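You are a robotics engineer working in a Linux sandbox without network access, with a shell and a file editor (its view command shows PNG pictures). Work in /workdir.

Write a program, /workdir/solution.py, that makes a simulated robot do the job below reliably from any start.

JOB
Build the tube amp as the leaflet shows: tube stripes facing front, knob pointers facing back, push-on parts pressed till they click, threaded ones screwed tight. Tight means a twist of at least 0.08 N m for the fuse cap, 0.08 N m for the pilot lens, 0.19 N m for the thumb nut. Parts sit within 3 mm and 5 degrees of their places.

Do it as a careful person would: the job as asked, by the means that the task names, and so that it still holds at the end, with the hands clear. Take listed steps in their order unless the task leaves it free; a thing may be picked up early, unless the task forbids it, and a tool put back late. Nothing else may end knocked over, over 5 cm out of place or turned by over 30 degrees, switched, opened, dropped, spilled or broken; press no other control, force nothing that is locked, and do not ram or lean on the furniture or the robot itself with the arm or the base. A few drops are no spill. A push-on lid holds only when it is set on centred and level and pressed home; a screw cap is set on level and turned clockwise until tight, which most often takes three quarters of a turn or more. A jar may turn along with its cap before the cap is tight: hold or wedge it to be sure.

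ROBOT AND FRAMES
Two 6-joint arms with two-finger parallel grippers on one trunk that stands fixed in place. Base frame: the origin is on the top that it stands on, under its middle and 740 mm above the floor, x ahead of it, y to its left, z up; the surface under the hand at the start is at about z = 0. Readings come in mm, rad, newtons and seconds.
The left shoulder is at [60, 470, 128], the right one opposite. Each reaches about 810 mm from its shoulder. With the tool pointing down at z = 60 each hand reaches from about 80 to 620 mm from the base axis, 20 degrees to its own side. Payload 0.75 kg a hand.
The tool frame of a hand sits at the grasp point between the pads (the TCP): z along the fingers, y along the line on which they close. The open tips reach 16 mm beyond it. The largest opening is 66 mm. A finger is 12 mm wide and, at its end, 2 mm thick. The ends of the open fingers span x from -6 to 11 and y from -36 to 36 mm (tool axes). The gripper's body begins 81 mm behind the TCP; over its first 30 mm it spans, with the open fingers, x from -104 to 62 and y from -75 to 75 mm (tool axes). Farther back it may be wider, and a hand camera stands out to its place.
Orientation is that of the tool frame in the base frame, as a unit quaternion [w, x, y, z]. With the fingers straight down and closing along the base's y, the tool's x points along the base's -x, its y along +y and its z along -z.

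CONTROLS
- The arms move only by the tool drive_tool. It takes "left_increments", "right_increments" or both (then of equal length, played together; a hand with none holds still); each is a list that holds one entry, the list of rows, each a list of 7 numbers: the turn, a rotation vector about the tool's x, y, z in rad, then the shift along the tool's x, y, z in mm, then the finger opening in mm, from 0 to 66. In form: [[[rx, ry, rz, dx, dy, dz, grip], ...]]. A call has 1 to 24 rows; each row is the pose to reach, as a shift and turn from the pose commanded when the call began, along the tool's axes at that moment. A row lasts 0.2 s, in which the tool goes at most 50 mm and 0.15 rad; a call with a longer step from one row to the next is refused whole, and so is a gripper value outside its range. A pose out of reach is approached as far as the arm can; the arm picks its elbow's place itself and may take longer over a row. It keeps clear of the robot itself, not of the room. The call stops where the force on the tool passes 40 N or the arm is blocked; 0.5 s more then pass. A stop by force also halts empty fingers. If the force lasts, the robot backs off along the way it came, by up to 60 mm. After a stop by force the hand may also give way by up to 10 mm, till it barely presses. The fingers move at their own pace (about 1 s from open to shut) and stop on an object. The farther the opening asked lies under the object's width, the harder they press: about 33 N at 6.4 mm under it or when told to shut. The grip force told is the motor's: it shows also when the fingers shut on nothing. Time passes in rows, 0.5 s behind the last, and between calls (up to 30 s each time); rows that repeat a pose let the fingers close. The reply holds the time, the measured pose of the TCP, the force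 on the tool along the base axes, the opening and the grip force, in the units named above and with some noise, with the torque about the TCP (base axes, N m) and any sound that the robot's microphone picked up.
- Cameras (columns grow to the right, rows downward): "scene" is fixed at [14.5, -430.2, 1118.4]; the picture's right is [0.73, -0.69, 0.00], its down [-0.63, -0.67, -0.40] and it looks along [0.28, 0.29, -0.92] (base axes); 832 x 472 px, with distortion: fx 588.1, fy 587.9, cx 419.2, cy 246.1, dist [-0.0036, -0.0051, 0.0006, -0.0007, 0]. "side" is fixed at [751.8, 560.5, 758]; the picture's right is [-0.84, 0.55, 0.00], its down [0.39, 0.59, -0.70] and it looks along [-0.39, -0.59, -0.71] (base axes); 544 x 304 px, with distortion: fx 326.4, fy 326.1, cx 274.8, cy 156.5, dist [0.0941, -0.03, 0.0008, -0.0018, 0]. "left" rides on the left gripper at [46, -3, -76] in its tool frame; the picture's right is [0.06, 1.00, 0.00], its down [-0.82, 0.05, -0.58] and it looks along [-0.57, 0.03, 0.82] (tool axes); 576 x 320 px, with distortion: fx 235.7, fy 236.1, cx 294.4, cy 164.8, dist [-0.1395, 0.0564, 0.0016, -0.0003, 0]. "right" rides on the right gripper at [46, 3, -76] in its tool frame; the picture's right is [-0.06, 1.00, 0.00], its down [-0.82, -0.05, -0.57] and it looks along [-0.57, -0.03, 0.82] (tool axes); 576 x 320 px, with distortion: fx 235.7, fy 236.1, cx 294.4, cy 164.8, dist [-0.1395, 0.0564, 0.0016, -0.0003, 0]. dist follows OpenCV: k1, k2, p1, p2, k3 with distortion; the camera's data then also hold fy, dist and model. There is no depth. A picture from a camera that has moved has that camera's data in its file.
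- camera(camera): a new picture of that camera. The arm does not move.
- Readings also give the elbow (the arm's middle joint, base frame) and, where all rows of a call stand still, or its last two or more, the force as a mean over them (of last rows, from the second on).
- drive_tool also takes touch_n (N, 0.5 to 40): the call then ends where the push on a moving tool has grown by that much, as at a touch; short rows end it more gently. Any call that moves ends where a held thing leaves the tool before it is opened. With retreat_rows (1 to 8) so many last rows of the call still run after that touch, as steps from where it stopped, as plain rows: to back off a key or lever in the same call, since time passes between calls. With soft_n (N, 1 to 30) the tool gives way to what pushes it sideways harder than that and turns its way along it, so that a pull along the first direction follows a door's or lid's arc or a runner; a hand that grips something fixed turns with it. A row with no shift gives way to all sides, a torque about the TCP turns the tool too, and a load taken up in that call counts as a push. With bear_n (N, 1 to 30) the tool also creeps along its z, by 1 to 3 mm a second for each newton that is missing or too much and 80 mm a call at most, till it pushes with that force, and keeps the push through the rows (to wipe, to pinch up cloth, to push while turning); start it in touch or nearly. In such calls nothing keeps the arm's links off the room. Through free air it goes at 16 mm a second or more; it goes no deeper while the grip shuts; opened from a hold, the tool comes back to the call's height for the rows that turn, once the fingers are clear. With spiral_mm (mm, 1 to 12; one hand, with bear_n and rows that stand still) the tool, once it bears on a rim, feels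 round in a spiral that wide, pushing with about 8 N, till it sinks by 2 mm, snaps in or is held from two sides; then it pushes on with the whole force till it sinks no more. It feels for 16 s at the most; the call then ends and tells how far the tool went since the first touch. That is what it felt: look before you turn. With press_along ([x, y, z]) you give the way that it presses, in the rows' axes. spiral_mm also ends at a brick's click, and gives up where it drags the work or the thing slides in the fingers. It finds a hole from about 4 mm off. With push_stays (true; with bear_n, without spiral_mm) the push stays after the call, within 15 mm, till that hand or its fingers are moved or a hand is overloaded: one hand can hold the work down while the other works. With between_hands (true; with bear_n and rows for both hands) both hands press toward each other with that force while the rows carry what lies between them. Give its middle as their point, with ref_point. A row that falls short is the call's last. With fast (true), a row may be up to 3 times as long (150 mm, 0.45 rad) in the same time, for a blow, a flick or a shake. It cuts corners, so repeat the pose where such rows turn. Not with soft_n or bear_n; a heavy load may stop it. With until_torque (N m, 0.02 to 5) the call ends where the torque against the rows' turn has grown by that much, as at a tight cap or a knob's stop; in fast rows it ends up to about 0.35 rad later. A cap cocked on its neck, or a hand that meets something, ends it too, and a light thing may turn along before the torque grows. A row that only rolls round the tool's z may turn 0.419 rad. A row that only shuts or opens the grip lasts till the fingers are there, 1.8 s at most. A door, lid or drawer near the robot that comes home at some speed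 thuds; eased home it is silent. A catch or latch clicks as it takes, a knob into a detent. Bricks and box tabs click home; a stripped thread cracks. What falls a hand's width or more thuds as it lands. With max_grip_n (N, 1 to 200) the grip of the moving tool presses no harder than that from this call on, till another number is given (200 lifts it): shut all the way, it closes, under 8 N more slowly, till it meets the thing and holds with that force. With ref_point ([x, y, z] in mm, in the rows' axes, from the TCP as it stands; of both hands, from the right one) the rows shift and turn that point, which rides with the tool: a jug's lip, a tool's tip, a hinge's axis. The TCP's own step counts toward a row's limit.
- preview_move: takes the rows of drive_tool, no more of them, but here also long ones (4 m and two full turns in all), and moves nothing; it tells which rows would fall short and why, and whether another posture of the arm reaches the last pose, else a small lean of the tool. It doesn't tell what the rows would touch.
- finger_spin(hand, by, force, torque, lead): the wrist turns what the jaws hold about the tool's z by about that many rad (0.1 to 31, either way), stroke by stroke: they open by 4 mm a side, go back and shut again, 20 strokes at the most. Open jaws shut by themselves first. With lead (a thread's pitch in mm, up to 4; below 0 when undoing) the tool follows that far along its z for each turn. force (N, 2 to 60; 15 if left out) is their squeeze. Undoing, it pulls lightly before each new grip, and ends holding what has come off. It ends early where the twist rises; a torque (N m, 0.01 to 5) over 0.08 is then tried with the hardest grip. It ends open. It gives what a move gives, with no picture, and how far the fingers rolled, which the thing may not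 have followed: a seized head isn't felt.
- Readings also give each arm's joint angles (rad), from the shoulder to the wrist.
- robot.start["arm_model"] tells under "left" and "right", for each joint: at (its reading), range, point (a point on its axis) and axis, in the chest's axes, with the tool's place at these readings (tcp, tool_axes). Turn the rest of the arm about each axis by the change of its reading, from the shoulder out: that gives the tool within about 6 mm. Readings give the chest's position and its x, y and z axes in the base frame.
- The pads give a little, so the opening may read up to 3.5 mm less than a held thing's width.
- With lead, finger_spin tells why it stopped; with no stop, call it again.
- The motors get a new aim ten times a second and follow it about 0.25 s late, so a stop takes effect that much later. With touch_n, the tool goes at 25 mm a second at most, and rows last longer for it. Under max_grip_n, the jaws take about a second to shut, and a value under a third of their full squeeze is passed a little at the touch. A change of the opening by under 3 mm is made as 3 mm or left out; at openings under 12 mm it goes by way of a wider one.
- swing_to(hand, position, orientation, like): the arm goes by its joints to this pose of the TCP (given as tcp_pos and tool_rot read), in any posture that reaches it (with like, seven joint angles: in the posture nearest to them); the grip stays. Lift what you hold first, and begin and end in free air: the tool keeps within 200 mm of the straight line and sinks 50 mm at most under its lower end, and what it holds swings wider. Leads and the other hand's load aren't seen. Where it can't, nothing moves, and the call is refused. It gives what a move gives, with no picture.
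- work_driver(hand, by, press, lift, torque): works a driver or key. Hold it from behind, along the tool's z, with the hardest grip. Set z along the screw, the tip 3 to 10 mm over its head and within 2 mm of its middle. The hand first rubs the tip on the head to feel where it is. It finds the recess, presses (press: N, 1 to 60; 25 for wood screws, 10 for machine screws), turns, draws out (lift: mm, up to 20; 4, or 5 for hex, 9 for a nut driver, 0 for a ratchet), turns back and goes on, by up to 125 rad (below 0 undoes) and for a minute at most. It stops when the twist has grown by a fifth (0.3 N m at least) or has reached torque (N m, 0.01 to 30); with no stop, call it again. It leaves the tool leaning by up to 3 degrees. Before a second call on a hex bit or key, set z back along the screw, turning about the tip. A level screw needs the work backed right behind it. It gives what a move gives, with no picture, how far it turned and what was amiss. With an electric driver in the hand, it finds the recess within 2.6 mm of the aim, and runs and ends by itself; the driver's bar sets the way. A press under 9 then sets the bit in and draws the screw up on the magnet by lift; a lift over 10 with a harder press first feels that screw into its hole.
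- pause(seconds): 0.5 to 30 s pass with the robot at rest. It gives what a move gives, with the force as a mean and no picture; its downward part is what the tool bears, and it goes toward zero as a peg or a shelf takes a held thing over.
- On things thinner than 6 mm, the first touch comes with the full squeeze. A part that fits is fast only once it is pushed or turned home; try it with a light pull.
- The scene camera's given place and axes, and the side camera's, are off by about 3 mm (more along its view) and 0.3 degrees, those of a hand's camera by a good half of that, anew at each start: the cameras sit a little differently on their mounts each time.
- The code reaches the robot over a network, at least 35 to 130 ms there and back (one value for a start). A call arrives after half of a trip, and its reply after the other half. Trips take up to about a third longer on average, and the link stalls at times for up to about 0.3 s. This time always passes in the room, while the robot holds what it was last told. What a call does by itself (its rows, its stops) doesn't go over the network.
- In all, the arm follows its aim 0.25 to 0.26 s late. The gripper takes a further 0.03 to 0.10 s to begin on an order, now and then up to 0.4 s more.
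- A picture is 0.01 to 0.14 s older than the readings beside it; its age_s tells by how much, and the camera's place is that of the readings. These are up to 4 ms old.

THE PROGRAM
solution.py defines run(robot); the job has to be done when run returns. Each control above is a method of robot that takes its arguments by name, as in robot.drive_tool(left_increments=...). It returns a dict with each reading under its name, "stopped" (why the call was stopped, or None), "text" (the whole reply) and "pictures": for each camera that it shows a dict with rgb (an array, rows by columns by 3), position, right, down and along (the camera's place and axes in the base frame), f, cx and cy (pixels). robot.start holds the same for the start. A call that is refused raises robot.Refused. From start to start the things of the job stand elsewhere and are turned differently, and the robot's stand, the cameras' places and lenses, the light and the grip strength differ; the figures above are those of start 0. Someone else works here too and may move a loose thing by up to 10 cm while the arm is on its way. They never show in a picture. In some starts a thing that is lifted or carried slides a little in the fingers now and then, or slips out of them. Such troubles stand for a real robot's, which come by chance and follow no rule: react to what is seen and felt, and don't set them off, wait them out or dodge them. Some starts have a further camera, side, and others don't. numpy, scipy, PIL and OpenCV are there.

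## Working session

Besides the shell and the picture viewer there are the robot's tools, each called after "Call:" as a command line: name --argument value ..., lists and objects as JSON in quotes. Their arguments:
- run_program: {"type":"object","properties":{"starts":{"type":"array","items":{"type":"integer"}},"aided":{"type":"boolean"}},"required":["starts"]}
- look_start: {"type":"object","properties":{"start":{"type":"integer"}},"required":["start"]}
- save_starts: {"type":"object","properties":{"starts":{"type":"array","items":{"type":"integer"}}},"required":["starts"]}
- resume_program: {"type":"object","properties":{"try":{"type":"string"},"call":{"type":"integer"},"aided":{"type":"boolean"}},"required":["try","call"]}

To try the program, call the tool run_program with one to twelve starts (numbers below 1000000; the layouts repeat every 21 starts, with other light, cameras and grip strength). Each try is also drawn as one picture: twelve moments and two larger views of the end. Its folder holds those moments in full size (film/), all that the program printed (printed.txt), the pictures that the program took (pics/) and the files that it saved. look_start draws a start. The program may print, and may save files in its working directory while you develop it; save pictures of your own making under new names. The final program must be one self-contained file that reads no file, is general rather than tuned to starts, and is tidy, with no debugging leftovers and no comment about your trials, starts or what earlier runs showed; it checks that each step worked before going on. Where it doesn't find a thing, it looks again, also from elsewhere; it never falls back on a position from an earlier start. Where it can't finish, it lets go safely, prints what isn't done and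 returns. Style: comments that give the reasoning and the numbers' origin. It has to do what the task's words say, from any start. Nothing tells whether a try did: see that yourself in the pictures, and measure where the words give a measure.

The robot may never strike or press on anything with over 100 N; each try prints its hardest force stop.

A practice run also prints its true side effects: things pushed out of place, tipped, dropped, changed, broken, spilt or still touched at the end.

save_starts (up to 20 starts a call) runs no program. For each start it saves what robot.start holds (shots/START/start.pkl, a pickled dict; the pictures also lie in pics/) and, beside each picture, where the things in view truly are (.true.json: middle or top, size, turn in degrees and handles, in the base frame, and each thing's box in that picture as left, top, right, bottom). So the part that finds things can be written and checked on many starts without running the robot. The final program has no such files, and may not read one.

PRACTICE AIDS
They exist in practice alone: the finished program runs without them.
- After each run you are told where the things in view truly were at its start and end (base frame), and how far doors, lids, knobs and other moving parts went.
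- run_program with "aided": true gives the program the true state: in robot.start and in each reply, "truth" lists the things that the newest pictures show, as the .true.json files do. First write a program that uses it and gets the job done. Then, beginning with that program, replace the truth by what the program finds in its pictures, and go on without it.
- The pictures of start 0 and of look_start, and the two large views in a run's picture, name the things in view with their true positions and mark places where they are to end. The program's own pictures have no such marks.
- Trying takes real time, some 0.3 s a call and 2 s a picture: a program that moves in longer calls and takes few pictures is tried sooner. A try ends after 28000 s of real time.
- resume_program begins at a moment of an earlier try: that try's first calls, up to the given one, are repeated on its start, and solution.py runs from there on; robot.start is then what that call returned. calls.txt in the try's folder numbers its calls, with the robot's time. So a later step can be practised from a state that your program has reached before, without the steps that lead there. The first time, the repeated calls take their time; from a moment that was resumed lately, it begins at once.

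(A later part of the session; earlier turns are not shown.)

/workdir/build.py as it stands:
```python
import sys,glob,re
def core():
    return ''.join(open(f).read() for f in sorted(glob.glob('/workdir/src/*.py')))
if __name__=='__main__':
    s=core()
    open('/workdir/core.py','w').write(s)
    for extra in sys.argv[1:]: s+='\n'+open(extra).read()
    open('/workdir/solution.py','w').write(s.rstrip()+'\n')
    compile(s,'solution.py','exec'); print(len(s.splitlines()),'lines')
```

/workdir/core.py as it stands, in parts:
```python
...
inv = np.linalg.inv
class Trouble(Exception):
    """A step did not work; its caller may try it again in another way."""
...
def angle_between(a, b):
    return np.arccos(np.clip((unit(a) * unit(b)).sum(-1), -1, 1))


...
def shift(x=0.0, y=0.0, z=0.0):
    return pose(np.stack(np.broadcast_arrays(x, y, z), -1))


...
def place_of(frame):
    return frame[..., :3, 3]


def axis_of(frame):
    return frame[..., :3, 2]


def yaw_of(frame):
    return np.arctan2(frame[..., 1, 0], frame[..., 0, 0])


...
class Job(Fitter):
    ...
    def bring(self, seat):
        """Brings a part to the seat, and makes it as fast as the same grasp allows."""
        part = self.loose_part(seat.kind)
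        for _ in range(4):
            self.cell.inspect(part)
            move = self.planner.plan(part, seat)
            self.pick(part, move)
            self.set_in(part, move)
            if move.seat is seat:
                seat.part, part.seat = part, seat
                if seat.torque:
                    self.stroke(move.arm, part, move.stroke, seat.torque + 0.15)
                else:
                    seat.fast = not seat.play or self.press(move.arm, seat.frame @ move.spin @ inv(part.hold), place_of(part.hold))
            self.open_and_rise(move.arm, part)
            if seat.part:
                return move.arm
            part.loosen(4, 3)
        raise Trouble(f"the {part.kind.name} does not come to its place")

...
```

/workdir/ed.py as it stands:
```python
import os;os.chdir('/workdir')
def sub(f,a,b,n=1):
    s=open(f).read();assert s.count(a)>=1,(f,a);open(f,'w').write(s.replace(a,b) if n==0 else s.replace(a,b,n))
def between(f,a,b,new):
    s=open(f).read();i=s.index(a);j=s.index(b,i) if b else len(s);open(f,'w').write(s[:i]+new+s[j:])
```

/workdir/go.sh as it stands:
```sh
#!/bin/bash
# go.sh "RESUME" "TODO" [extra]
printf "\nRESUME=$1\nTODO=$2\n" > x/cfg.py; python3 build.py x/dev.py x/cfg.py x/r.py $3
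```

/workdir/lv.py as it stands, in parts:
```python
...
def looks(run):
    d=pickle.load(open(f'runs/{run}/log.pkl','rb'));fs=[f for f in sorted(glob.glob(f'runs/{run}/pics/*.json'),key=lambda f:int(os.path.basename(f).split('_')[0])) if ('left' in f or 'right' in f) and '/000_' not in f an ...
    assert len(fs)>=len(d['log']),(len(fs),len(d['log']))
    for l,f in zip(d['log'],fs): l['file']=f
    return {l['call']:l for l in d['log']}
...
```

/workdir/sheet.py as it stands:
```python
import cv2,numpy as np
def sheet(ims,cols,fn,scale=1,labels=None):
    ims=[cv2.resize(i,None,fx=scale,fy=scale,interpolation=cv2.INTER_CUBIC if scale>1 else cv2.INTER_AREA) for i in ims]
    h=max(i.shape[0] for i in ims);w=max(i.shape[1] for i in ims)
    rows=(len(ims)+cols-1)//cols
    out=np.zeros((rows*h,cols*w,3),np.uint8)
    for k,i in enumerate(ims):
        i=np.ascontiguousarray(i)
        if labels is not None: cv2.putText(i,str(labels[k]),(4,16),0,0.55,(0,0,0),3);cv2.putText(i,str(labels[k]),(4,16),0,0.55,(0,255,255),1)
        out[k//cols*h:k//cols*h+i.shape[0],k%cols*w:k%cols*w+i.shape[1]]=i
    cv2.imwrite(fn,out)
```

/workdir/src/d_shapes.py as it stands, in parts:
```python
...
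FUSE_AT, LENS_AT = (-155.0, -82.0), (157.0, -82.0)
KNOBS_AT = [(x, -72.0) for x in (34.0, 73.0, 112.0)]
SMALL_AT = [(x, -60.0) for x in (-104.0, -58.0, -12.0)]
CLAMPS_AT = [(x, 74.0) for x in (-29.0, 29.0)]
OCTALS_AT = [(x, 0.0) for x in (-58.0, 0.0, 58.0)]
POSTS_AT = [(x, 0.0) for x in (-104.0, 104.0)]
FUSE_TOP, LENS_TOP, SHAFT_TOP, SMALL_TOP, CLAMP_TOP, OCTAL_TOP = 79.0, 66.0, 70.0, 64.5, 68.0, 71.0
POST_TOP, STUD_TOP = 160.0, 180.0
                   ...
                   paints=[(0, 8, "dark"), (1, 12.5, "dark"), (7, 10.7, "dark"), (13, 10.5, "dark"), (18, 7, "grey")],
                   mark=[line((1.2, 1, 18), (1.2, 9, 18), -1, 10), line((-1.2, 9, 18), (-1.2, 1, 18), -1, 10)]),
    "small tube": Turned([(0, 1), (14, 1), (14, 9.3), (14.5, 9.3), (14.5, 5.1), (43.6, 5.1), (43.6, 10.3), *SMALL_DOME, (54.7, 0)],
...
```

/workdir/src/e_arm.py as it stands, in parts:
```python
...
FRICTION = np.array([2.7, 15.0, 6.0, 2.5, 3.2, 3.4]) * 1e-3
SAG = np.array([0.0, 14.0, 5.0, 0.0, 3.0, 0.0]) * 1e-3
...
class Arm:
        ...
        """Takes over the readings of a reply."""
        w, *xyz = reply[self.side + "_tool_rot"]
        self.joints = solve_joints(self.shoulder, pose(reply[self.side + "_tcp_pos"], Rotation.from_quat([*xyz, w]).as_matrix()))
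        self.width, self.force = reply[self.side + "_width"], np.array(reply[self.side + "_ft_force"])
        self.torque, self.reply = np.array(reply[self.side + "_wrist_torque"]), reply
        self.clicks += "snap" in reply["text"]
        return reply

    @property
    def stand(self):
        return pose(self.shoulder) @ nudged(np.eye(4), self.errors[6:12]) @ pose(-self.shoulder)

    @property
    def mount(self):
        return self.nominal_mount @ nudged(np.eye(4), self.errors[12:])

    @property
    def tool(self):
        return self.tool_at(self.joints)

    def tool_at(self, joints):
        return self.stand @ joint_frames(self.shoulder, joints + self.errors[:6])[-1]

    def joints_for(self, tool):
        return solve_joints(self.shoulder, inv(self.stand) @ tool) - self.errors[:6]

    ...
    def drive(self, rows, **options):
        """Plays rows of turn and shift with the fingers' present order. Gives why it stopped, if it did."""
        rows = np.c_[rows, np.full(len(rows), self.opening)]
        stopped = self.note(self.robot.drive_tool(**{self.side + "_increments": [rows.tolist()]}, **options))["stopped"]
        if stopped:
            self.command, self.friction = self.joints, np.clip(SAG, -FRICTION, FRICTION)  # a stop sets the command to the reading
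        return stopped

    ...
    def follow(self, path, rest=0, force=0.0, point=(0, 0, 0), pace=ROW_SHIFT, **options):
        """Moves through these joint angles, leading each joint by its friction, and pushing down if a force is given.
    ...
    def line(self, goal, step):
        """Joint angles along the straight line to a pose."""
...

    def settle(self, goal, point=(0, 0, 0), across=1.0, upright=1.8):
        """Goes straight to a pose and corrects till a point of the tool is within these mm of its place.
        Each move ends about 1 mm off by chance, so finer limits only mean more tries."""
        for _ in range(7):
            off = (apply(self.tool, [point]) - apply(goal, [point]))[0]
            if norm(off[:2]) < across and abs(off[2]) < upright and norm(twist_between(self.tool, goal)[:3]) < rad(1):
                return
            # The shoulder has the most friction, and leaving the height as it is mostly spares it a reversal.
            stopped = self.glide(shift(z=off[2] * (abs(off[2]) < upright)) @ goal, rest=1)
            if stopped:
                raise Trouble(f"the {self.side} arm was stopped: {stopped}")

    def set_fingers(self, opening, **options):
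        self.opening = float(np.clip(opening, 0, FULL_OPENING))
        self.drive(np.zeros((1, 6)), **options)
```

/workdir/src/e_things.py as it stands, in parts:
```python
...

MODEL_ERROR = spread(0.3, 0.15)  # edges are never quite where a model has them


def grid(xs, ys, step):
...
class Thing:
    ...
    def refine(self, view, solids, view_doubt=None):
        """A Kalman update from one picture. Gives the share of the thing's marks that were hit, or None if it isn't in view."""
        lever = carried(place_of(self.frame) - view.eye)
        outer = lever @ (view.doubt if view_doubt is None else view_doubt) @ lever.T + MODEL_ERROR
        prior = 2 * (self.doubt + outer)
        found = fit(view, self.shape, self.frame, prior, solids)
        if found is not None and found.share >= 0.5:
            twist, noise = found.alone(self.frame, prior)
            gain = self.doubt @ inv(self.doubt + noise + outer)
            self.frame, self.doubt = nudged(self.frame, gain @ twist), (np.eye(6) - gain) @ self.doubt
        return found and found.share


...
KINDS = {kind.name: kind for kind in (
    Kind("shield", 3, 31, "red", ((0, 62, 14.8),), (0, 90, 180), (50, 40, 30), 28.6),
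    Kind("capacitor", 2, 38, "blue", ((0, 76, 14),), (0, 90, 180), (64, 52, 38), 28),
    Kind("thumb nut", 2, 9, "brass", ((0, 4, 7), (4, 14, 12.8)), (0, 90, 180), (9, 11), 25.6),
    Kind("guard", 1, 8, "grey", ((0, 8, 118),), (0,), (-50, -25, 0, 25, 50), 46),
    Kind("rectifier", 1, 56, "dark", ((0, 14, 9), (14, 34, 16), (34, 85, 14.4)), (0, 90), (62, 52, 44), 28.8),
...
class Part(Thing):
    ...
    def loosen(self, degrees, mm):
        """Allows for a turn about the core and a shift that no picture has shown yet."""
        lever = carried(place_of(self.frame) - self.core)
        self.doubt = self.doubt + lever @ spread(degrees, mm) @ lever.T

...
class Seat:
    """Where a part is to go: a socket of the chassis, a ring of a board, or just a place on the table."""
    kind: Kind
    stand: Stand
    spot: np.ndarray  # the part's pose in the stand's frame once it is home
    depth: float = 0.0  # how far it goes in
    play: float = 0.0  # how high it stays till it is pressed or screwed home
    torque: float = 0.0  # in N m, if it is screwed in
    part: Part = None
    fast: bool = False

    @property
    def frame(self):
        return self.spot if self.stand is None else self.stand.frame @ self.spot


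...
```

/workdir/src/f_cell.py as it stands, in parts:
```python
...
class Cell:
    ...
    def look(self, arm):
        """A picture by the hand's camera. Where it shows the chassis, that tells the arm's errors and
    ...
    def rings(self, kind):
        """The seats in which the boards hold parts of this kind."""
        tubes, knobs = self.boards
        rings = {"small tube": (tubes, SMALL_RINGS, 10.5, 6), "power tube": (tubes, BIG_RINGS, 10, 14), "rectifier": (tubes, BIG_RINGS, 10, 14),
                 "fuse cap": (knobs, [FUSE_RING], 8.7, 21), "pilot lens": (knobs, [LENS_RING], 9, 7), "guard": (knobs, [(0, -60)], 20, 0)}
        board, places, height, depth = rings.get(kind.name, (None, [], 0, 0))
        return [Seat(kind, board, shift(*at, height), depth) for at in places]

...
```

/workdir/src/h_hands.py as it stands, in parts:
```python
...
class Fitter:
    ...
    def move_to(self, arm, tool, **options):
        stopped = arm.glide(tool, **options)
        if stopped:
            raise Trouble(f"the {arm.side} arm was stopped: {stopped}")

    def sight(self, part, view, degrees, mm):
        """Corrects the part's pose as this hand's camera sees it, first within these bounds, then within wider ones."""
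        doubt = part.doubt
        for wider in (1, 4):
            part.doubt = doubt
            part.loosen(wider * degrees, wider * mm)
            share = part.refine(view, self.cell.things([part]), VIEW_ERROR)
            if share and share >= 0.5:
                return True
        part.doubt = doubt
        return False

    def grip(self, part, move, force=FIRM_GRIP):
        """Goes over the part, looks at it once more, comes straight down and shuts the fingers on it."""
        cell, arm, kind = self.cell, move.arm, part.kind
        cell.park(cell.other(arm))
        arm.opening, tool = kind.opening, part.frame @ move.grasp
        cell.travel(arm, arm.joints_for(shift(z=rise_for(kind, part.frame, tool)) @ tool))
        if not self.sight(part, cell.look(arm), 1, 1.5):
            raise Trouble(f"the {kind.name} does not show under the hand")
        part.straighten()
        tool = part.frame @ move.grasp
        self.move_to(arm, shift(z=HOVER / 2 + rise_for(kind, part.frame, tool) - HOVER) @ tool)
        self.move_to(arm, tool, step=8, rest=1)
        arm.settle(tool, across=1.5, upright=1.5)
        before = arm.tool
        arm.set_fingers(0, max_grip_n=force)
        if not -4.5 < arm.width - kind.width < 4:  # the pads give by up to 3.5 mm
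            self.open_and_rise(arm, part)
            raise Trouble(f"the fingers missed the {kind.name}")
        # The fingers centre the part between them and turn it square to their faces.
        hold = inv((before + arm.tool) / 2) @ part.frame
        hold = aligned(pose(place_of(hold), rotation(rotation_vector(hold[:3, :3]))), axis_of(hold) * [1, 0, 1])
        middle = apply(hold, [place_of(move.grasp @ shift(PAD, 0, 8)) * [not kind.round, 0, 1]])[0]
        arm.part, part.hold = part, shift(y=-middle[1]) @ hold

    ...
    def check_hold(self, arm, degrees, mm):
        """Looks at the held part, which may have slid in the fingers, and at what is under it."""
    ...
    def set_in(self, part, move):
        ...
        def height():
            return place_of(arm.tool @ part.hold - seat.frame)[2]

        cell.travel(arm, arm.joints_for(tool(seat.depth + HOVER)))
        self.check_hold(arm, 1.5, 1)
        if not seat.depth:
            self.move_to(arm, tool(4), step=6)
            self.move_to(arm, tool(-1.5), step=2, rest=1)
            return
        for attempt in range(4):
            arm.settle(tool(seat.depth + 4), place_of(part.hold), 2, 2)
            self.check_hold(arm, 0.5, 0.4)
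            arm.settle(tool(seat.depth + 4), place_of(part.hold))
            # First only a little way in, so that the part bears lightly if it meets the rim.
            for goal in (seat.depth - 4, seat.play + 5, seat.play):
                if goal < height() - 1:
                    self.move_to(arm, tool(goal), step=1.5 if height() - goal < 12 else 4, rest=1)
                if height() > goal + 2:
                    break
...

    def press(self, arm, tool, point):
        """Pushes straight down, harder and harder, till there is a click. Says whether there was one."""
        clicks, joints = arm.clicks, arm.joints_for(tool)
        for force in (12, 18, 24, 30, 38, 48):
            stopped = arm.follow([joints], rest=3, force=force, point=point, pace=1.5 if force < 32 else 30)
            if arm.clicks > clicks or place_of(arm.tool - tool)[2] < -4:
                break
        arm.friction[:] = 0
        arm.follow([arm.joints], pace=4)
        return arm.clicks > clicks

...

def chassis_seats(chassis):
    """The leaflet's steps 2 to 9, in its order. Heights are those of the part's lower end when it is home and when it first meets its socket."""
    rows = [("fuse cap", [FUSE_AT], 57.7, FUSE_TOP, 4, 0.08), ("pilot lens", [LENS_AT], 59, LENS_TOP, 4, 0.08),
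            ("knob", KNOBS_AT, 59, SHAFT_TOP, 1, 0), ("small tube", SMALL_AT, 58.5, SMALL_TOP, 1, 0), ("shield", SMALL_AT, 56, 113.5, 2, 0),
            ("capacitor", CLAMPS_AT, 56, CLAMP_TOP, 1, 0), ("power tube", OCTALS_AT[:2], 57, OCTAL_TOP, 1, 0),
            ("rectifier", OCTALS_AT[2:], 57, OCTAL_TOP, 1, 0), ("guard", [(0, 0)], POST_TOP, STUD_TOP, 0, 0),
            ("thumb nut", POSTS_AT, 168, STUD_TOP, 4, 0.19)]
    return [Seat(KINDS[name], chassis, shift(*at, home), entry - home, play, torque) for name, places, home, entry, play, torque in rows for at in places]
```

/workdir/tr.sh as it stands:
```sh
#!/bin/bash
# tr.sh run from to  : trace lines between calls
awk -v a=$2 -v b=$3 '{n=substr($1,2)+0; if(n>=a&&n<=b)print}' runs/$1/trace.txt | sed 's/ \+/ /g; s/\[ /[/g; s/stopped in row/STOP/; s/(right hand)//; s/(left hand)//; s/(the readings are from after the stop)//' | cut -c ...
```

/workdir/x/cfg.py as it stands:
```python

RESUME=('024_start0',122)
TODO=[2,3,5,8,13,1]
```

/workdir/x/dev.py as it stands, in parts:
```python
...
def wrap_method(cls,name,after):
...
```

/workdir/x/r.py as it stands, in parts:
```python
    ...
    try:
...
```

```bash
cd /workdir && cat > /tmp/e.py <<'E'
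from ed import *
sub('src/d_shapes.py',"mark=[line((1.2, 1, 18), (1.2, 9, 18), -1, 10), line((-1.2, 9, 18), (-1.2, 1, 18), -1, 10)]",
 "mark=[line((1.3, 1, 18.4), (1.3, 9.5, 18.4), -1, 12), line((-1.3, 9.5, 18.4), (-1.3, 1, 18.4), -1, 12)]")
sub('src/e_things.py',"""        prior = 2 * (self.doubt + outer)
""","""        sight = np.r_[0, 0, 0, place_of(self.frame) - view.eye]
        outer += np.outer(sight, sight) * SIZE_ERROR ** 2
        prior = 2 * (self.doubt + outer)
""")
sub('src/e_things.py',"""where a model has them
""","""where a model has them
SIZE_ERROR = 0.015  # blur makes dark things look smaller and light ones larger, and so misleads on their distance
""")
sub('src/e_arm.py',"""    def set_fingers(""","""    def feel_for_hole(self, radius):
        \"\"\"Bears down lightly and feels round for the hole that a held part has missed.\"\"\"
        self.drive(np.zeros((2, 6)), bear_n=8, spiral_mm=radius, press_along=(-self.tool[2, :3]).tolist())
        self.command, self.friction = self.joints, np.clip(SAG, -FRICTION, FRICTION)

    def set_fingers(""")
sub('src/h_hands.py',"part.loosen(wider * degrees, wider * mm)","part.loosen(wider * degrees, wider * np.array(mm))")
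sub('src/h_hands.py',"cell.look(arm), 1, 1.5):","cell.look(arm), 1, (1.5, 1.5, 0.5)):")
between('src/h_hands.py',"        for attempt in range(4):\n            arm.settle(tool(seat.depth + 4)","    def press(",'''        point = place_of(part.hold)
        for attempt in range(3):
            for rim, goal in zip(seat.rims, [rim + 3 for rim in seat.rims[1:]] + [seat.play]):
                arm.settle(tool(rim + 3), point, 2, 2)
                self.check_hold(arm, 0.5, 0.4)
                arm.settle(tool(rim + 3), point)
                # First only a little way in, so that the part bears lightly if it meets the rim.
                self.move_to(arm, tool(max(rim - 4, goal)), step=1.5, rest=1)
                if height() > max(rim - 2.5, goal + 1.5):
                    arm.follow([arm.joints_for(tool(rim - 1))], rest=2, force=6, point=point, pace=2)
                if height() > max(rim - 2, goal + 1.5):
                    arm.feel_for_hole(2 + attempt)
                if height() > max(rim - 2, goal + 1.5):
                    break
                if height() > goal + 1:
                    self.move_to(arm, tool(goal), step=3, rest=1)
            else:
                arm.follow([arm.joints_for(tool(seat.play - 1))], rest=2, force=6, point=point, pace=2)
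                if height() < seat.play + 1.5:
                    return
            arm.friction[:] = 0
            self.move_to(arm, shift(z=seat.depth + 5 - height()) @ arm.tool, step=4)
        raise Trouble(f"the {part.kind.name} does not go into its place")

''')
sub('src/e_things.py',"""    depth: float = 0.0  # how far it goes in
""","""    rims: tuple = ()  # how high above home it is where it has to get past an edge, from the top down
""")
sub('src/e_things.py',"""    @property
    def frame(self):
        return self.spot if""","""    @property
    def depth(self):
        return max(self.rims, default=0)

    @property
    def frame(self):
        return self.spot if""")
sub('src/f_cell.py',"shift(*at, height), depth) for at in places]","shift(*at, height), (depth,) * (depth > 0)) for at in places]")
between('src/h_hands.py','def chassis_seats',None,'''def chassis_seats(chassis):
    """The leaflet's steps 2 to 9, in its order. Heights are those of the part's lower end: at home, and at each edge that it must get past."""
    rows = [("fuse cap", [FUSE_AT], 57.7, [FUSE_TOP], 4, 0.08),
            ("pilot lens", [LENS_AT], 59, [LENS_TOP], 4, 0.08),
            ("knob", KNOBS_AT, 59, [SHAFT_TOP], 1, 0),
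            ("small tube", SMALL_AT, 58.5, [SMALL_TOP], 1, 0),
            ("shield", SMALL_AT, 56, [110, SMALL_TOP], 2, 0),
            ("capacitor", CLAMPS_AT, 56, [CLAMP_TOP], 1, 0),
            ("power tube", OCTALS_AT[:2], 57, [OCTAL_TOP], 1, 0),
            ("rectifier", OCTALS_AT[2:], 57, [OCTAL_TOP], 1, 0),
            ("guard", [(0, 0)], POST_TOP, [STUD_TOP], 0, 0),
            ("thumb nut", POSTS_AT, 168, [STUD_TOP], 4, 0.19)]
    return [Seat(KINDS[name], chassis, shift(*at, home), tuple(np.subtract(rims, home)), play, torque)
            for name, places, home, rims, play, torque in rows for at in places]
''')
sub('src/e_arm.py',"across=1.0, upright=1.8","across=1.2, upright=1.8")
sub('src/e_arm.py',"for _ in range(7):\n            off","for _ in range(4):\n            off")
E
python3 /tmp/e.py; sed -i 's/import os;os.chdir/import os;os.chdir/' ed.py; cp /tmp/e.py ./e_tmp.py; python3 e_tmp.py 2>&1 | tail -3; grep -c "feel_for_hole" src/*.py
```

```text
    s=open(f).read();assert s.count(a)>=1,(f,a);open(f,'w').write(s.replace(a,b) if n==0 else s.replace(a,b,n))
                            ^^^^^^^^^^^^^
AssertionError: ('src/d_shapes.py', 'mark=[line((1.2, 1, 18), (1.2, 9, 18), -1, 10), line((-1.2, 9, 18), (-1.2, 1, 18), -1, 10)]')
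src/a_geometry.py:0
src/b_body.py:0
src/c_view.py:0
src/d_shapes.py:0
src/e_arm.py:1
src/e_things.py:0
src/f_cell.py:0
src/g_plan.py:0
src/h_hands.py:1
src/i_job.py:0
```

```bash
cd /workdir && rm e_tmp.py && cat >> x/dev.py <<'E'
def held(arm):
    p=arm.part;f=arm.tool@p.hold;return f
def rel(f,s): f=inv(s.frame)@f;return f"rel{place_of(f)} tilt{np.degrees(angle_between(axis_of(f),Z)):.1f} yaw{np.degrees(yaw_of(f)):.0f}"
wrap_method(Fitter,'set_in',lambda s,r,p,m:rel(held(m.arm),m.seat))
wrap_method(Fitter,'press',lambda s,r,a,*k:f"{r} "+(rel(held(a),a.part.seat) if a.part else ''))
wrap_method(Fitter,'stroke',lambda s,r,a,p,*k:f"{r} "+rel(held(a),p.seat))
E
sed -n 210,215p runs/027_start0/calls.txt | cut -c1-150; ./go.sh "('027_start0',213)" "[8,6,9,11,13,15]"
```

```text
210 428.2 s drive_tool
211 429.1 s drive_tool
212 430.7 s drive_tool
213 431.0 s camera
214 436.7 s drive_tool
215 437.4 s drive_tool
1925 lines
```

Call:
resume_program --try "027_start0" --call 213 --aided true

```text
start 0: the program ran to its end; ended at 918 s after 237 calls; force stops 1, the hardest at 40 N; side effects: none; picture: runs/028_start0/film.png
truly, at the start (base frame, mm): amp chassis middle [307.0, -47.0, 90.0], turned 5.0 degrees; tube guard middle [351.0, -458.0, 24.0], turned -1.0 degrees; small tube middle [244.0, 307.0, 38.0], turned -90.0 degrees; tube shield middle [435.0, 213.0, 23.0], turned -47.0 degrees; small tube middle [244.0, 245.0, 38.0], turned -90.0 degrees; tube shield middle [427.0, 325.0, 23.0], turned 166.0 degrees; small tube middle [244.0, 183.0, 38.0], turned -90.0 degrees; tube shield middle [372.0, 183.0, 39.0], turned -90.0 degrees; power tube middle [308.0, 245.0, 56.0], turned -65.0 degrees; power tube middle [308.0, 183.0,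 56.0], turned -125.0 degrees; rectifier tube middle [308.0, 307.0, 52.0], turned -75.0 degrees; filter capacitor middle [398.0, 279.0, 22.0], turned 79.0 degrees; filter capacitor middle [432.0, 157.0, 22.0], turned 144.0 degrees; amp knob middle [257.0, -329.0, 17.0], turned -141.0 degrees; amp knob middle [317.0, -330.0, 17.0], turned -61.0 degrees; amp knob middle [377.0, -330.0, 17.0], turned -21.0 degrees
truly, at the end (base frame, mm): amp chassis middle [307.0, -47.0, 90.0], turned 5.0 degrees; tube guard middle [351.0, -458.0, 24.0], turned -1.0 degrees; small tube middle [243.0, 311.0, 38.0], turned -91.0 degrees; tube shield middle [433.0, 215.0, 23.0], turned -47.0 degrees; small tube middle [209.0, -116.0, 86.0], turned 177.0 degrees; tube shield middle [255.0, -112.0, 87.0], turned 65.0 degrees; small tube middle [255.0, -112.0, 86.0], turned 155.0 degrees; tube shield middle [209.0, -116.0, 87.0], turned 46.0 degrees; power tube middle [306.0, 248.0, 56.0], turned -66.0 degrees; power tube middle [250.0, -52.0, 103.0], turned 6.0 degrees; rectifier tube middle [365.0, -42.0, 99.0], turned 5.0 degrees; filter capacitor middle [272.0, 24.0, 94.0], turned 34.0 degrees; filter capacitor middle [430.0, 159.0, 22.0], turned 145.0 degrees; amp knob middle [386.0, -112.0, 68.0], turned 8.0 degrees; amp knob middle [348.0, -116.0, 68.0], turned 5.0 degrees; amp knob middle [377.0, -330.0, 17.0], turned -21.0 degrees
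8 shield True rel[-3.1 -0.6 -1.8] tilt3.1 yaw130 253
6 small tube True rel[-0.1 -2.  -3. ] tilt1.1 yaw-119 287
9 shield True rel[ 0.1 -0.   0.7] tilt0.1 yaw-140 326
11 capacitor True rel[ 0.2 -0.3 -0.4] tilt0.8 yaw-130 380
13 power tube True rel[ 0.2  1.2 -1.3] tilt2.1 yaw-0 412
15 rectifier False rel[ 2.  -1.2 -0. ] tilt0.6 yaw-0 450
```

```bash
cd /workdir && grep -v "look [rl]\|travel" runs/028_start0/trace.txt | grep -n "PLAN\|SET_IN\|PRESS\|feel\|press\|SEAT\|TROUB\|STOP\|stopped" | sed 's/ \+/ /g; s/\[ /[/g' | cut -d: -f2- | cut -c1-200
```

```text
[214] SEAT 8 shield
[219] PLAN shield left cost 1.6 tilt 30/30 at [1.1 0.6 32.2] to seat stroke 0.0
[246] SET_IN rel[0.1 0.1 2.3] tilt0.3 yaw130
[247] l bring>press 19 t494 p[-110.9 -57.2 94.3] w29.2 F[0.1 -4.1 17.1] Tz0.07/0.00 
[248] l bring>press 11 t497 p[-110.6 -57.2 94.4] w29.2 F[-0.3 15. 15.3] Tz0.01/-0.10 
[249] l bring>press 19 t501 p[-110.7 -57.9 90.3] w29.3 F[2.4 -7.6 22.2] Tz0.05/0.09 heard: snap
[250] l bring>press 16 t505 p[-110.3 -57.7 90.4] w29.3 F[0.6 -11.2 0.7] Tz0.02/0.16 
[250] PRESS True rel[0.2 -0.7 -2.5] tilt0.3 yaw130
[253] SEAT 6 small tube
[261] PLAN small tube left cost 0.7 tilt 30/30 at [1.2 -0.2 27.8] to seat stroke 0.0
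[280] SET_IN rel[-0.3 -0.9 -1.2] tilt0.4 yaw-120
[281] l bring>press 20 t568 p[-54.3 -56.6 90.7] w19.6 F[-2.6 2.5 5.9] Tz0.01/-0.01 
[282] l bring>press 15 t571 p[-54.1 -56.8 90.6] w19.6 F[-2.7 3.9 10.1] Tz0.03/0.00 
[283] l bring>press 7 t573 p[-54.5 -56.9 89.6] w19.6 F[6.6 -14.9 18.2] Tz0.02/-0.12 heard: snap
[284] l bring>press 16 t577 p[-54.3 -56.7 89.8] w19.4 F[5.2 -8.5 3.4] Tz0.02/-0.17 
[284] PRESS True rel[-0.2 -0.5 -2.2] tilt0.3 yaw-120
[287] SEAT 9 shield
[295] PLAN shield left cost 1.5 tilt 45/45 at [-1.8 -0.1 31.8] to seat stroke 0.2
[318] SET_IN rel[0.1 -0.6 2.3] tilt0.1 yaw-140
[319] l bring>press 19 t642 p[-50.7 -54.2 93.2] w28.6 F[0.4 -4.2 13.2] Tz-0.06/0.13 
[320] l bring>press 19 t646 p[-51. -54.2 93.1] w28.6 F[-2.8 1.7 22.3] Tz-0.01/-0.06 
[321] l bring>press 19 t651 p[-51.4 -54.6 91.5] w28.6 F[1.9 -3.3 30.4] Tz0.04/-0.16 heard: snap
[322] l bring>press 20 t655 p[-51.2 -54.4 91.6] w28.6 F[-5.7 6.4 9.5] Tz0.08/0.01 
[323] l bring>press 12 t658 p[-51.2 -54.4 91.7] w28.6 F[-0.1 -1.2 0.4] Tz0.00/-0.03 
[323] PRESS True rel[-0.8 -0.7 0.7] tilt0.4 yaw-140
[326] SEAT 11 capacitor
[337] PLAN capacitor left cost 2.8 tilt 0/0 at [-2.4 -0.6 38. ] to [42. 140. 14.] stroke 0.0
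[348] SET_IN rel[-0.1 0.1 -0. ] tilt0.4 yaw-14
[355] PLAN capacitor left cost 2.1 tilt 30/60 at [-2.2 -0.2 39.2] to seat stroke 0.0
[370] l set_in>feel_for_hole 2 {'bear_n': 8, 'spiral_mm': 2, 'press_along': [-0.86, -0.0, 0.52]} t742 p[-21.8 82. 99.2] w26.6 F[-2.5 1.8 0.4] Tz0.01/0.21 the left tool went since the first touch: [1.4
[372] SET_IN rel[0.4 -0.7 2.3] tilt0.6 yaw-130
[373] l bring>press 11 t750 p[-22.5 81.6 98.2] w26.6 F[-4.5 5. 12.7] Tz-0.06/-0.18 
[374] l bring>press 11 t753 p[-22.6 81.6 98. ] w26.6 F[-4.1 4.2 18.7] Tz-0.21/0.21 
[375] l bring>press 11 t755 p[-22.8 81.5 97.9] w26.6 F[-4.5 3.9 24.6] Tz-0.13/0.17 
[376] l bring>press 11 t758 p[-23.7 80.1 96.6] w26.6 F[-3.6 -1.5 28.8] Tz-0.07/0.20 heard: snap
[377] l bring>press 16 t762 p[-23.5 80.2 97. ] w26.6 F[4.4 0.5 0. ] Tz-0.08/-0.29 
[377] PRESS True rel[-0.8 -2.3 0.4] tilt0.5 yaw-130
[380] SEAT 13 power tube
[385] PLAN power tube left cost 0.2 tilt 15/15 at [-0.5 -0.4 41.6] to seat stroke 0.2
[404] SET_IN rel[0.7 -0.3 0. ] tilt0.0 yaw-0
[405] l bring>press 7 t818 p[-58.8 -0.8 105.8] w30.4 F[7.9 -16.7 13.2] Tz0.08/-0.14 
[406] l bring>press 11 t821 p[-59.1 -0.6 105.8] w30.4 F[2.9 -5.6 7.7] Tz-0.00/0.06 
[407] l bring>press 19 t825 p[-58.9 -0.6 105.5] w30.4 F[-2.8 3.9 16.5] Tz0.02/0.06 
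[408] l bring>press 11 t828 p[-59. -1.6 104.4] w30.4 F[-3.3 7.8 21.6] Tz-0.06/0.12 heard: snap
[409] l bring>press 16 t832 p[-58.7 -1.4 104.7] w30.4 F[0.6 -0.8 -2.7] Tz-0.04/0.03 
[409] PRESS True rel[1.1 -0.9 -1.4] tilt0.3 yaw0
[412] SEAT 15 rectifier
[421] PLAN rectifier left cost 0.2 tilt 15/15 at [-0.5 0.4 54.4] to seat stroke 0.2
[438] l set_in>feel_for_hole 2 {'bear_n': 8, 'spiral_mm': 2, 'press_along': [-0.27, -0.02, 0.96]} t893 p[55.5 1.9 116.8] w27.0 F[5.9 -13.3 11.1] Tz-0.04/0.12 the left tool went since the first touch: 
[439] SET_IN rel[1.3 -3.1 -0.1] tilt0.9 yaw-0
[440] l bring>press 20 t899 p[55.1 2.3 116.5] w27.1 F[-4.8 7.9 -4.2] Tz0.15/-0.11 
[441] l bring>press 15 t903 p[55.1 2.2 116.5] w27.1 F[-3. 6.5 4.7] Tz0.21/-0.22 
[442] l bring>press 11 t906 p[55. 2.1 116.3] w27.1 F[-0.8 0.8 13.1] Tz0.24/-0.20 
[443] l bring>press 11 t908 p[55. 2. 116.3] w27.1 F[0.6 0.3 21.3] Tz0.26/-0.23 
[444] l bring>press 11 t911 p[55.2 2. 116.4] w27.1 F[-1.4 4.1 19.7] Tz0.26/-0.19 
[445] l bring>press 4 t912 p[55.2 2. 116.3] w27.1 F[-1.8 2.6 23.9] Tz0.21/-0.19 
[446] l bring>press 4 t914 p[55.5 2.3 116.5] w27.1 F[-3.2 4.6 -2.7] Tz-0.01/0.07 stopped in row 3 (left hand): the force on the tool passed its limit at 40 N (the readings are from after the stop)
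[447] l bring>press 4 t915 p[55.5 2.4 116.5] w27.1 F[-3.8 7. -10.3] Tz0.02/0.01 
[447] PRESS False rel[1.4 -2.8 -0.3] tilt0.7 yaw-0
```

View /workdir/runs/028_start0/film.png

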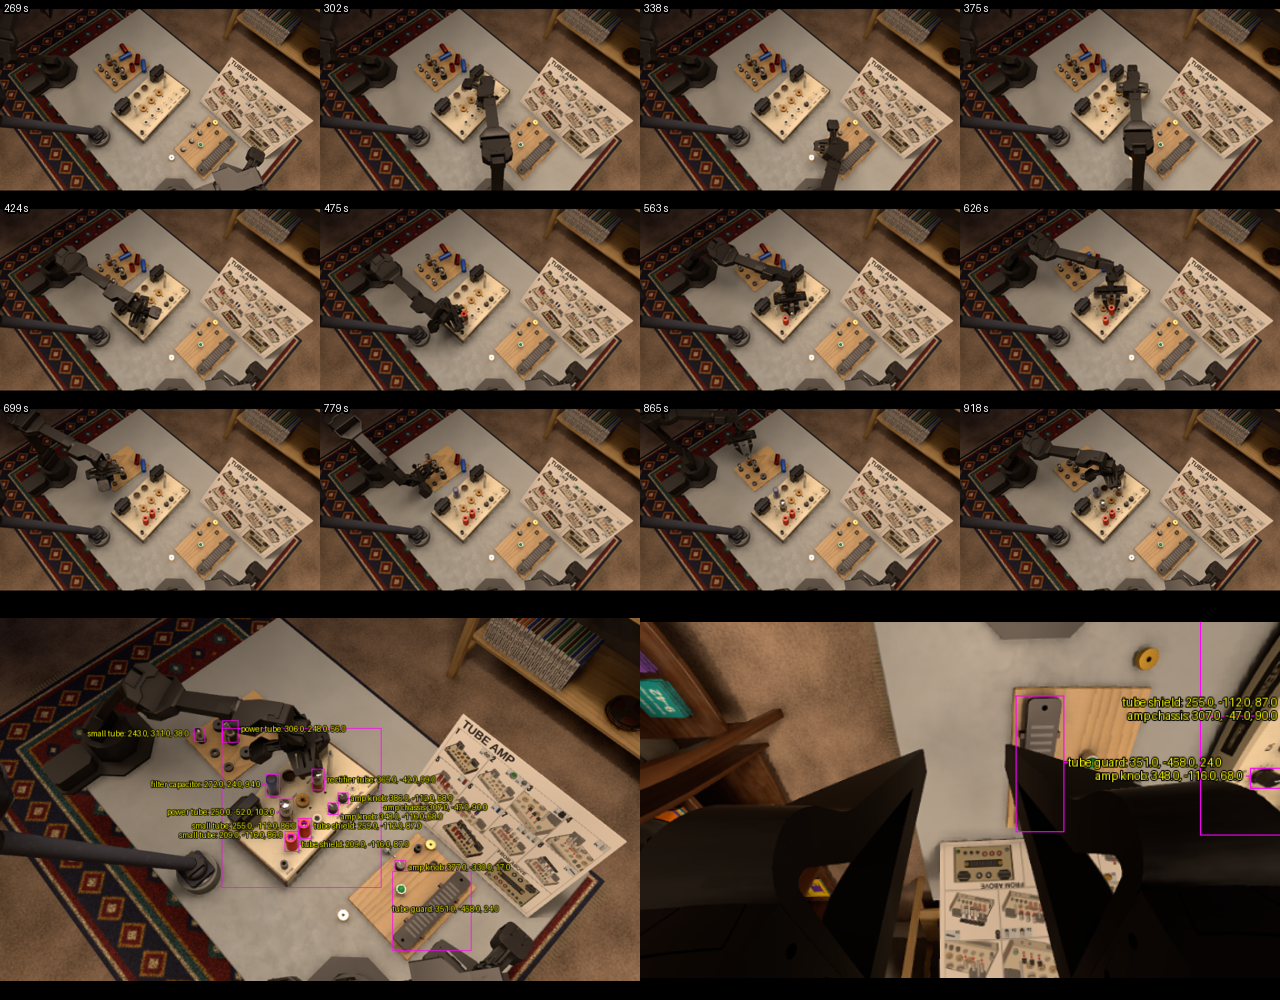

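```bash
cd /workdir && ./tr.sh 028_start0 425 439 330; ./tr.sh 028_start0 364 372 330;  ./tr.sh 028_start0 222 246 150 | grep -v "look"
```

```text
[425] l grip>move_to 7 t867 p[35. 358.1 70.4] w38.4 F[2.3 -0.4 5.6] Tz0.01/-0.08 
[426] l grip>set_fingers 1 {'max_grip_n': 200} t868 p[34.7 358. 70.1] w27.0 F[1.3 0.4 7.9] Tz-0.01/-0.05 
[427] l pick>move_to 5 t869 p[33.5 359.6 95.2] w27.0 F[0.1 0.5 -7.1] Tz0.03/0.05 
[428] l set_in>travel 20 t874 p[93.4 232.3 233.9] w27.0 F[-9.7 7.9 -5.4] Tz-0.03/0.04 
[429] l set_in>travel 20 t879 p[64.6 64.6 250.3] w27.0 F[-10.3 18.2 -11.6] Tz-0.02/-0.01 
[430] l set_in>travel 10 t881 p[55.2 2.2 134.1] w27.0 F[12.9 -21.7 3.8] Tz0.01/0.01 
[431] look l tracked
[431] SIGHT True 0.70 moved [-0.8 -2. 0.1 2.9 -2.6 0.6] TRUE-est [-1.6 1.1 0.2] tilt 1/2 yaw 1
[432] l set_in>settle 2 t882 p[53.1 5. 132.6] w27.0 F[-7.3 11.6 -5.7] Tz-0.01/0.00 
[433] look l tracked
[433] SIGHT True 0.79 moved [1.9 2.2 -0.1 -3. 2.3 0.3] TRUE-est [0.5 0.4 -1. ] tilt 2/3 yaw 0
[434] l set_in>settle 2 t884 p[54.5 3.5 134.4] w27.0 F[12.5 -19.1 2.8] Tz0.01/0.00 
[435] l set_in>settle 2 t885 p[54.8 5.4 134.4] w27.0 F[11.7 -19. 4. ] Tz-0.00/0.01 
[436] l set_in>move_to 7 t887 p[54. 4.7 129.4] w27.0 F[-5.5 11.6 -3.3] Tz0.00/-0.01 
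[437] l bring>set_in 10 t889 p[54.3 4.6 129.3] w27.0 F[-9.1 14. -2.4] Tz0.03/-0.05 
[438] l set_in>feel_for_hole 2 {'bear_n': 8, 'spiral_mm': 2, 'press_along': [-0.27, -0.02, 0.96]} t893 p[55.5 1.9 116.8] w27.0 F[5.9 -13.3 11.1] Tz-0.04/0.12 the left tool went since the first touch: [0.4, -1.3, -0.8] | heard: snap | STOP 2 : it sank and bears again, or is held from two sides
[439] l bring>set_in 6 t895 p[55.2 2.3 116.6] w27.1 F[12.2 -22.8 5.2] Tz0.09/0.06 
[439] SET_IN rel[1.3 -3.1 -0.1] tilt0.9 yaw-0
[364] l set_in>travel 8 t733 p[-22.8 80.3 124.9] w26.6 F[2.2 -1.9 3.5] Tz0.01/-0.24 
[365] look l tracked
[365] SIGHT True 0.61 moved [-1.3 0.6 0.5 -1.5 -1.5 0.6] TRUE-est [1.3 -0.1 0.5] tilt 0/1
[366] l set_in>settle 3 t735 p[-22.9 82.1 111.2] w26.6 F[3. -1.2 3.2] Tz-0.09/-0.12 
[367] look l tracked
[367] SIGHT True 0.63 moved [-0.1 -0.1 0. -0. -0.1 0.1] TRUE-est [0.7 -0.3 0.3] tilt 1/0
[368] l set_in>move_to 5 t737 p[-23.4 81.9 108.5] w26.6 F[-1.9 2.5 4.4] Tz0.01/-0.24 
[369] l bring>set_in 10 t739 p[-23.5 80.6 106.7] w26.6 F[-2.9 -2.7 10.7] Tz-0.00/0.04 
[370] l set_in>feel_for_hole 2 {'bear_n': 8, 'spiral_mm': 2, 'press_along': [-0.86, -0.0, 0.52]} t742 p[-21.8 82. 99.2] w26.6 F[-2.5 1.8 0.4] Tz0.01/0.21 the left tool went since the first touch: [1.4, 1.7, -7.7] | STOP 2 : it sank and bears again, or is held from two sides
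[371] l set_in>move_to 2 t743 p[-21.9 81.8 99.2] w26.6 F[7.1 -4.1 -1.5] Tz-0.01/-0.29 
[372] l bring>set_in 18 t747 p[-22.3 81.8 98.8] w26.6 F[3. -0.2 10.9] Tz-0.05/-0.28 
[372] SET_IN rel[0.4 -0.7 2.3] tilt0.6 yaw-130
[222] l grip>move_to 1 t452 p[90.2 227. 92.6] w38.6 F[12.8 -5.4 -0.1] Tz-0.02/-0.09 
[223] l grip>move_to 7 t454 p[91.1 227.2 49.2] w38.6 F[2.4 -2.2 3.7] Tz0.01/-0.12 
[224] l grip>settle 2 t455 p[91. 227.2 46.3] w38.6 F[-3.3 2.6 1.8] Tz0.06/-0.18 
[225] l grip>set_fingers 1 {'max_grip_n': 200} t456 p[90.6 227. 45.9] w29.2 F[-7.9 4.4 2.2] Tz0.02/0.06 
[226] l pick>move_to 4 t457 p[89.5 228.2 59. ] w29.2 F[-2. 0.3 -6.3] Tz-0.03/0.15 
[227] l set_in>travel 20 t462 p[39.8 102.5 137.2] w29.2 F[-9.4 14.2 -4.1] Tz-0.01/0.02 
[228] l set_in>travel 20 t466 p[-114.9 -4.6 276. ] w29.2 F[-0.9 19.6 -8.9] Tz-0.03/0.13 
[229] l set_in>travel 6 t468 p[-114.2 -60.9 171. ] w29.2 F[0.3 -3.3 4.4] Tz0.04/0.09 
[230] SIGHT True 0.92 moved [0.9 0.4 -0. 0. 0.1 0.4] TRUE-est [1.2 -1.2 -0.2] tilt 1/0
[231] l set_in>settle 3 t470 p[-110.2 -56.4 134.8] w29.2 F[1.3 -26.9 4.4] Tz0.05/0.11 
[232] l set_in>settle 3 t471 p[-110.3 -58.4 152.4] w29.2 F[1.4 -18.5 1.8] Tz-0.02/0.12 
[233] l set_in>settle 2 t472 p[-110.3 -56.1 149. ] w29.2 F[2.2 -26.5 4.3] Tz-0.00/0.10 
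[234] SIGHT True 0.95 moved [0.4 0.2 -0. -0.2 0.3 0.2] TRUE-est [0.4 -1.6 -0.5] tilt 1/1
[235] l set_in>settle 2 t473 p[-110.7 -57.7 145. ] w29.2 F[-0.4 1.3 -1.8] Tz-0.01/-0.11 
[236] l set_in>settle 2 t474 p[-110. -56.2 154.2] w29.2 F[2.2 -23.8 3.7] Tz-0.05/0.14 
[237] l set_in>settle 2 t475 p[-111.4 -57. 154.6] w29.2 F[-1.1 17. -5.3] Tz-0.02/-0.08 
[238] l set_in>settle 2 t476 p[-110.1 -56.3 155.2] w29.2 F[-1.9 21.4 -5.4] Tz-0.03/-0.12 
[239] l set_in>move_to 10 t479 p[-110.9 -57.9 142.3] w29.2 F[0.4 -6.3 4.3] Tz0.00/0.12 
[240] l set_in>move_to 14 t482 p[-111.1 -57.2 102.6] w29.2 F[1.6 -19. 7.3] Tz-0.04/0.17 
[241] SIGHT True 0.99 moved [-0.1 0.1 0. -0.1 -0.1 0.2] TRUE-est [1.1 -1.5 -0.3] tilt 1/0
[242] l set_in>settle 2 t483 p[-110.6 -57.1 102. ] w29.2 F[-0.4 16.6 -4.4] Tz-0.05/-0.14 
[243] l set_in>settle 2 t484 p[-110.9 -57.2 102.6] w29.2 F[2.2 -22. 0.7] Tz-0.02/0.08 
[244] l set_in>move_to 5 t486 p[-110.6 -57. 97.4] w29.2 F[1.7 -21.8 1.9] Tz0.01/0.14 
[245] l set_in>move_to 2 t487 p[-110.2 -57.7 94.9] w29.2 F[0.1 -11.7 5.9] Tz0.02/0.17 
[246] l bring>set_in 10 t489 p[-110.5 -57.1 95.2] w29.2 F[0.2 15.4 0.9] Tz-0.00/-0.17 
[246] SET_IN rel[0.1 0.1 2.3] tilt0.3 yaw130
```

```bash
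cd /workdir && grep "look l" runs/028_start0/trace.txt | tr '\n' ' '; python3 lv.py 028_start0 100 423 431 433 450 253 287 365 367
```

```text
[217]   look l tracked [219]   look l  [221]   look l  [230]   look l tracked [234]   look l tracked [241]   look l tracked [253]   look l tracked [256]   look l  [258]   look l  [261]   look l tracked [264]   look l  [272]   look l tracked [276]   look l tracked [287]   look l tracked [290]   look l  [293]   look l tracked [295]   look l  [298]   look l  [305]   look l tracked [310]   look l tracked [314]   look l tracked [326]   look l tracked [329]   look l  [332]   look l  [335]   look l  [337]   look l  [339]   look l  [346]   look l  [352]   look l  [355]   look l tracked [357]   look l  [365]   look l tracked [367]   look l tracked [380]   look l tracked [382]   look l  [385]   look l tracked [388]   look l  [396]   look l tracked [398]   look l tracked [412]   look l tracked [415]   look l  [417]   look l  [419]   look l  [421]   look l  [423]   look l  [431]   look l tracked [433]   look l tracked [450]   look l tracked 
```

View /workdir/v/a.png

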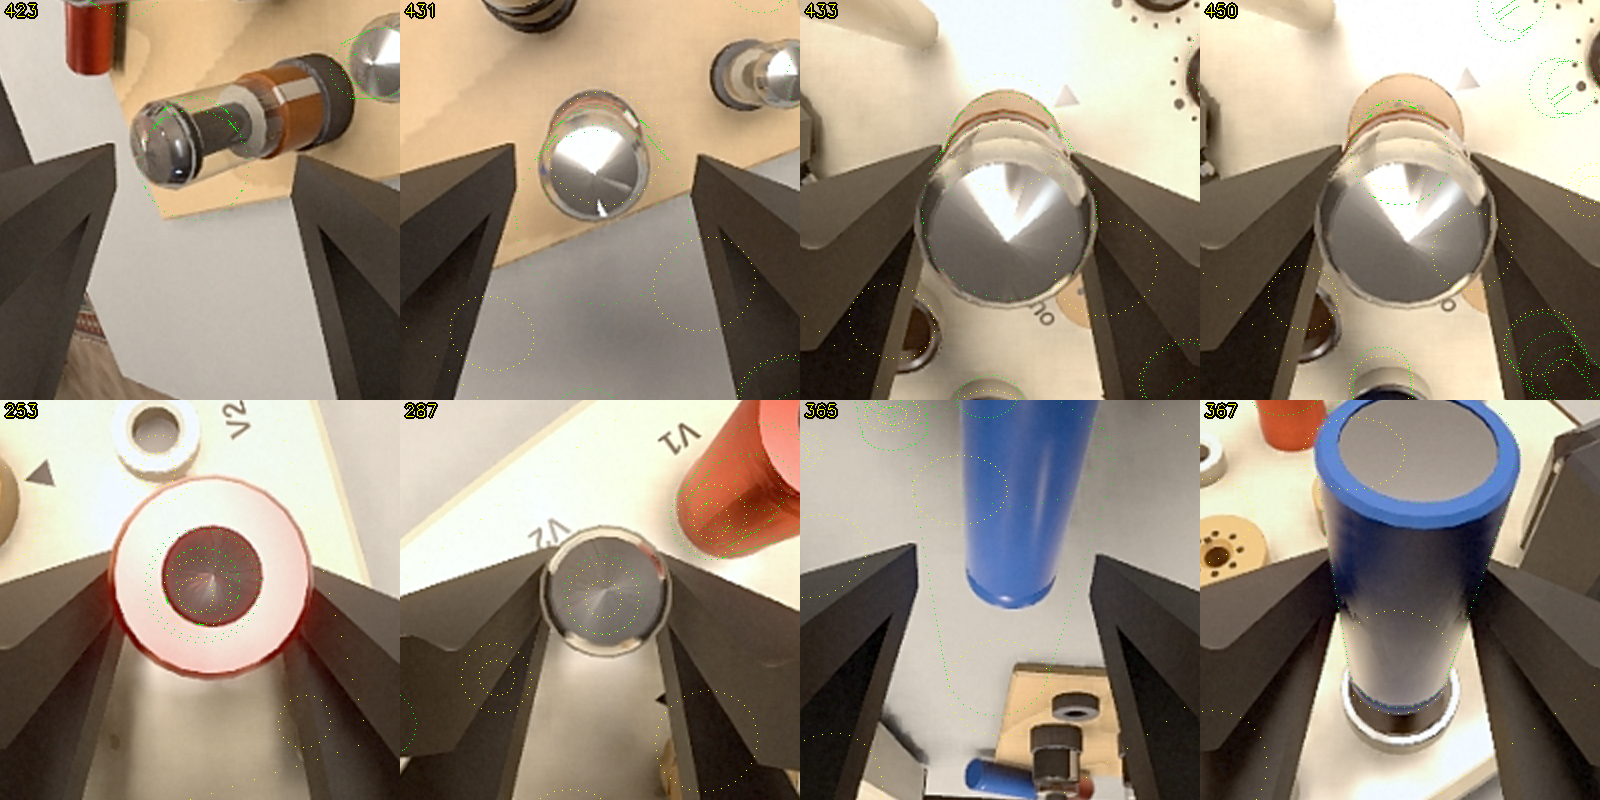

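```bash
cd /workdir && ls runs/028_start0/pics | head -8; python3 - <<'E'
from ed import *
sub('lv.py',"for l,f in zip(d['log'],fs)","for l,f in zip(d['log'],fs[len(fs)-len(d['log']):] if 'resume' else fs)")
E
python3 lv.py 028_start0 75 423 431 433 450 253 287 396 367
```

```text
253_left.json
253_left.png
257_left.json
257_left.png
259_left.json
259_left.png
262_left.json
262_left.png
```

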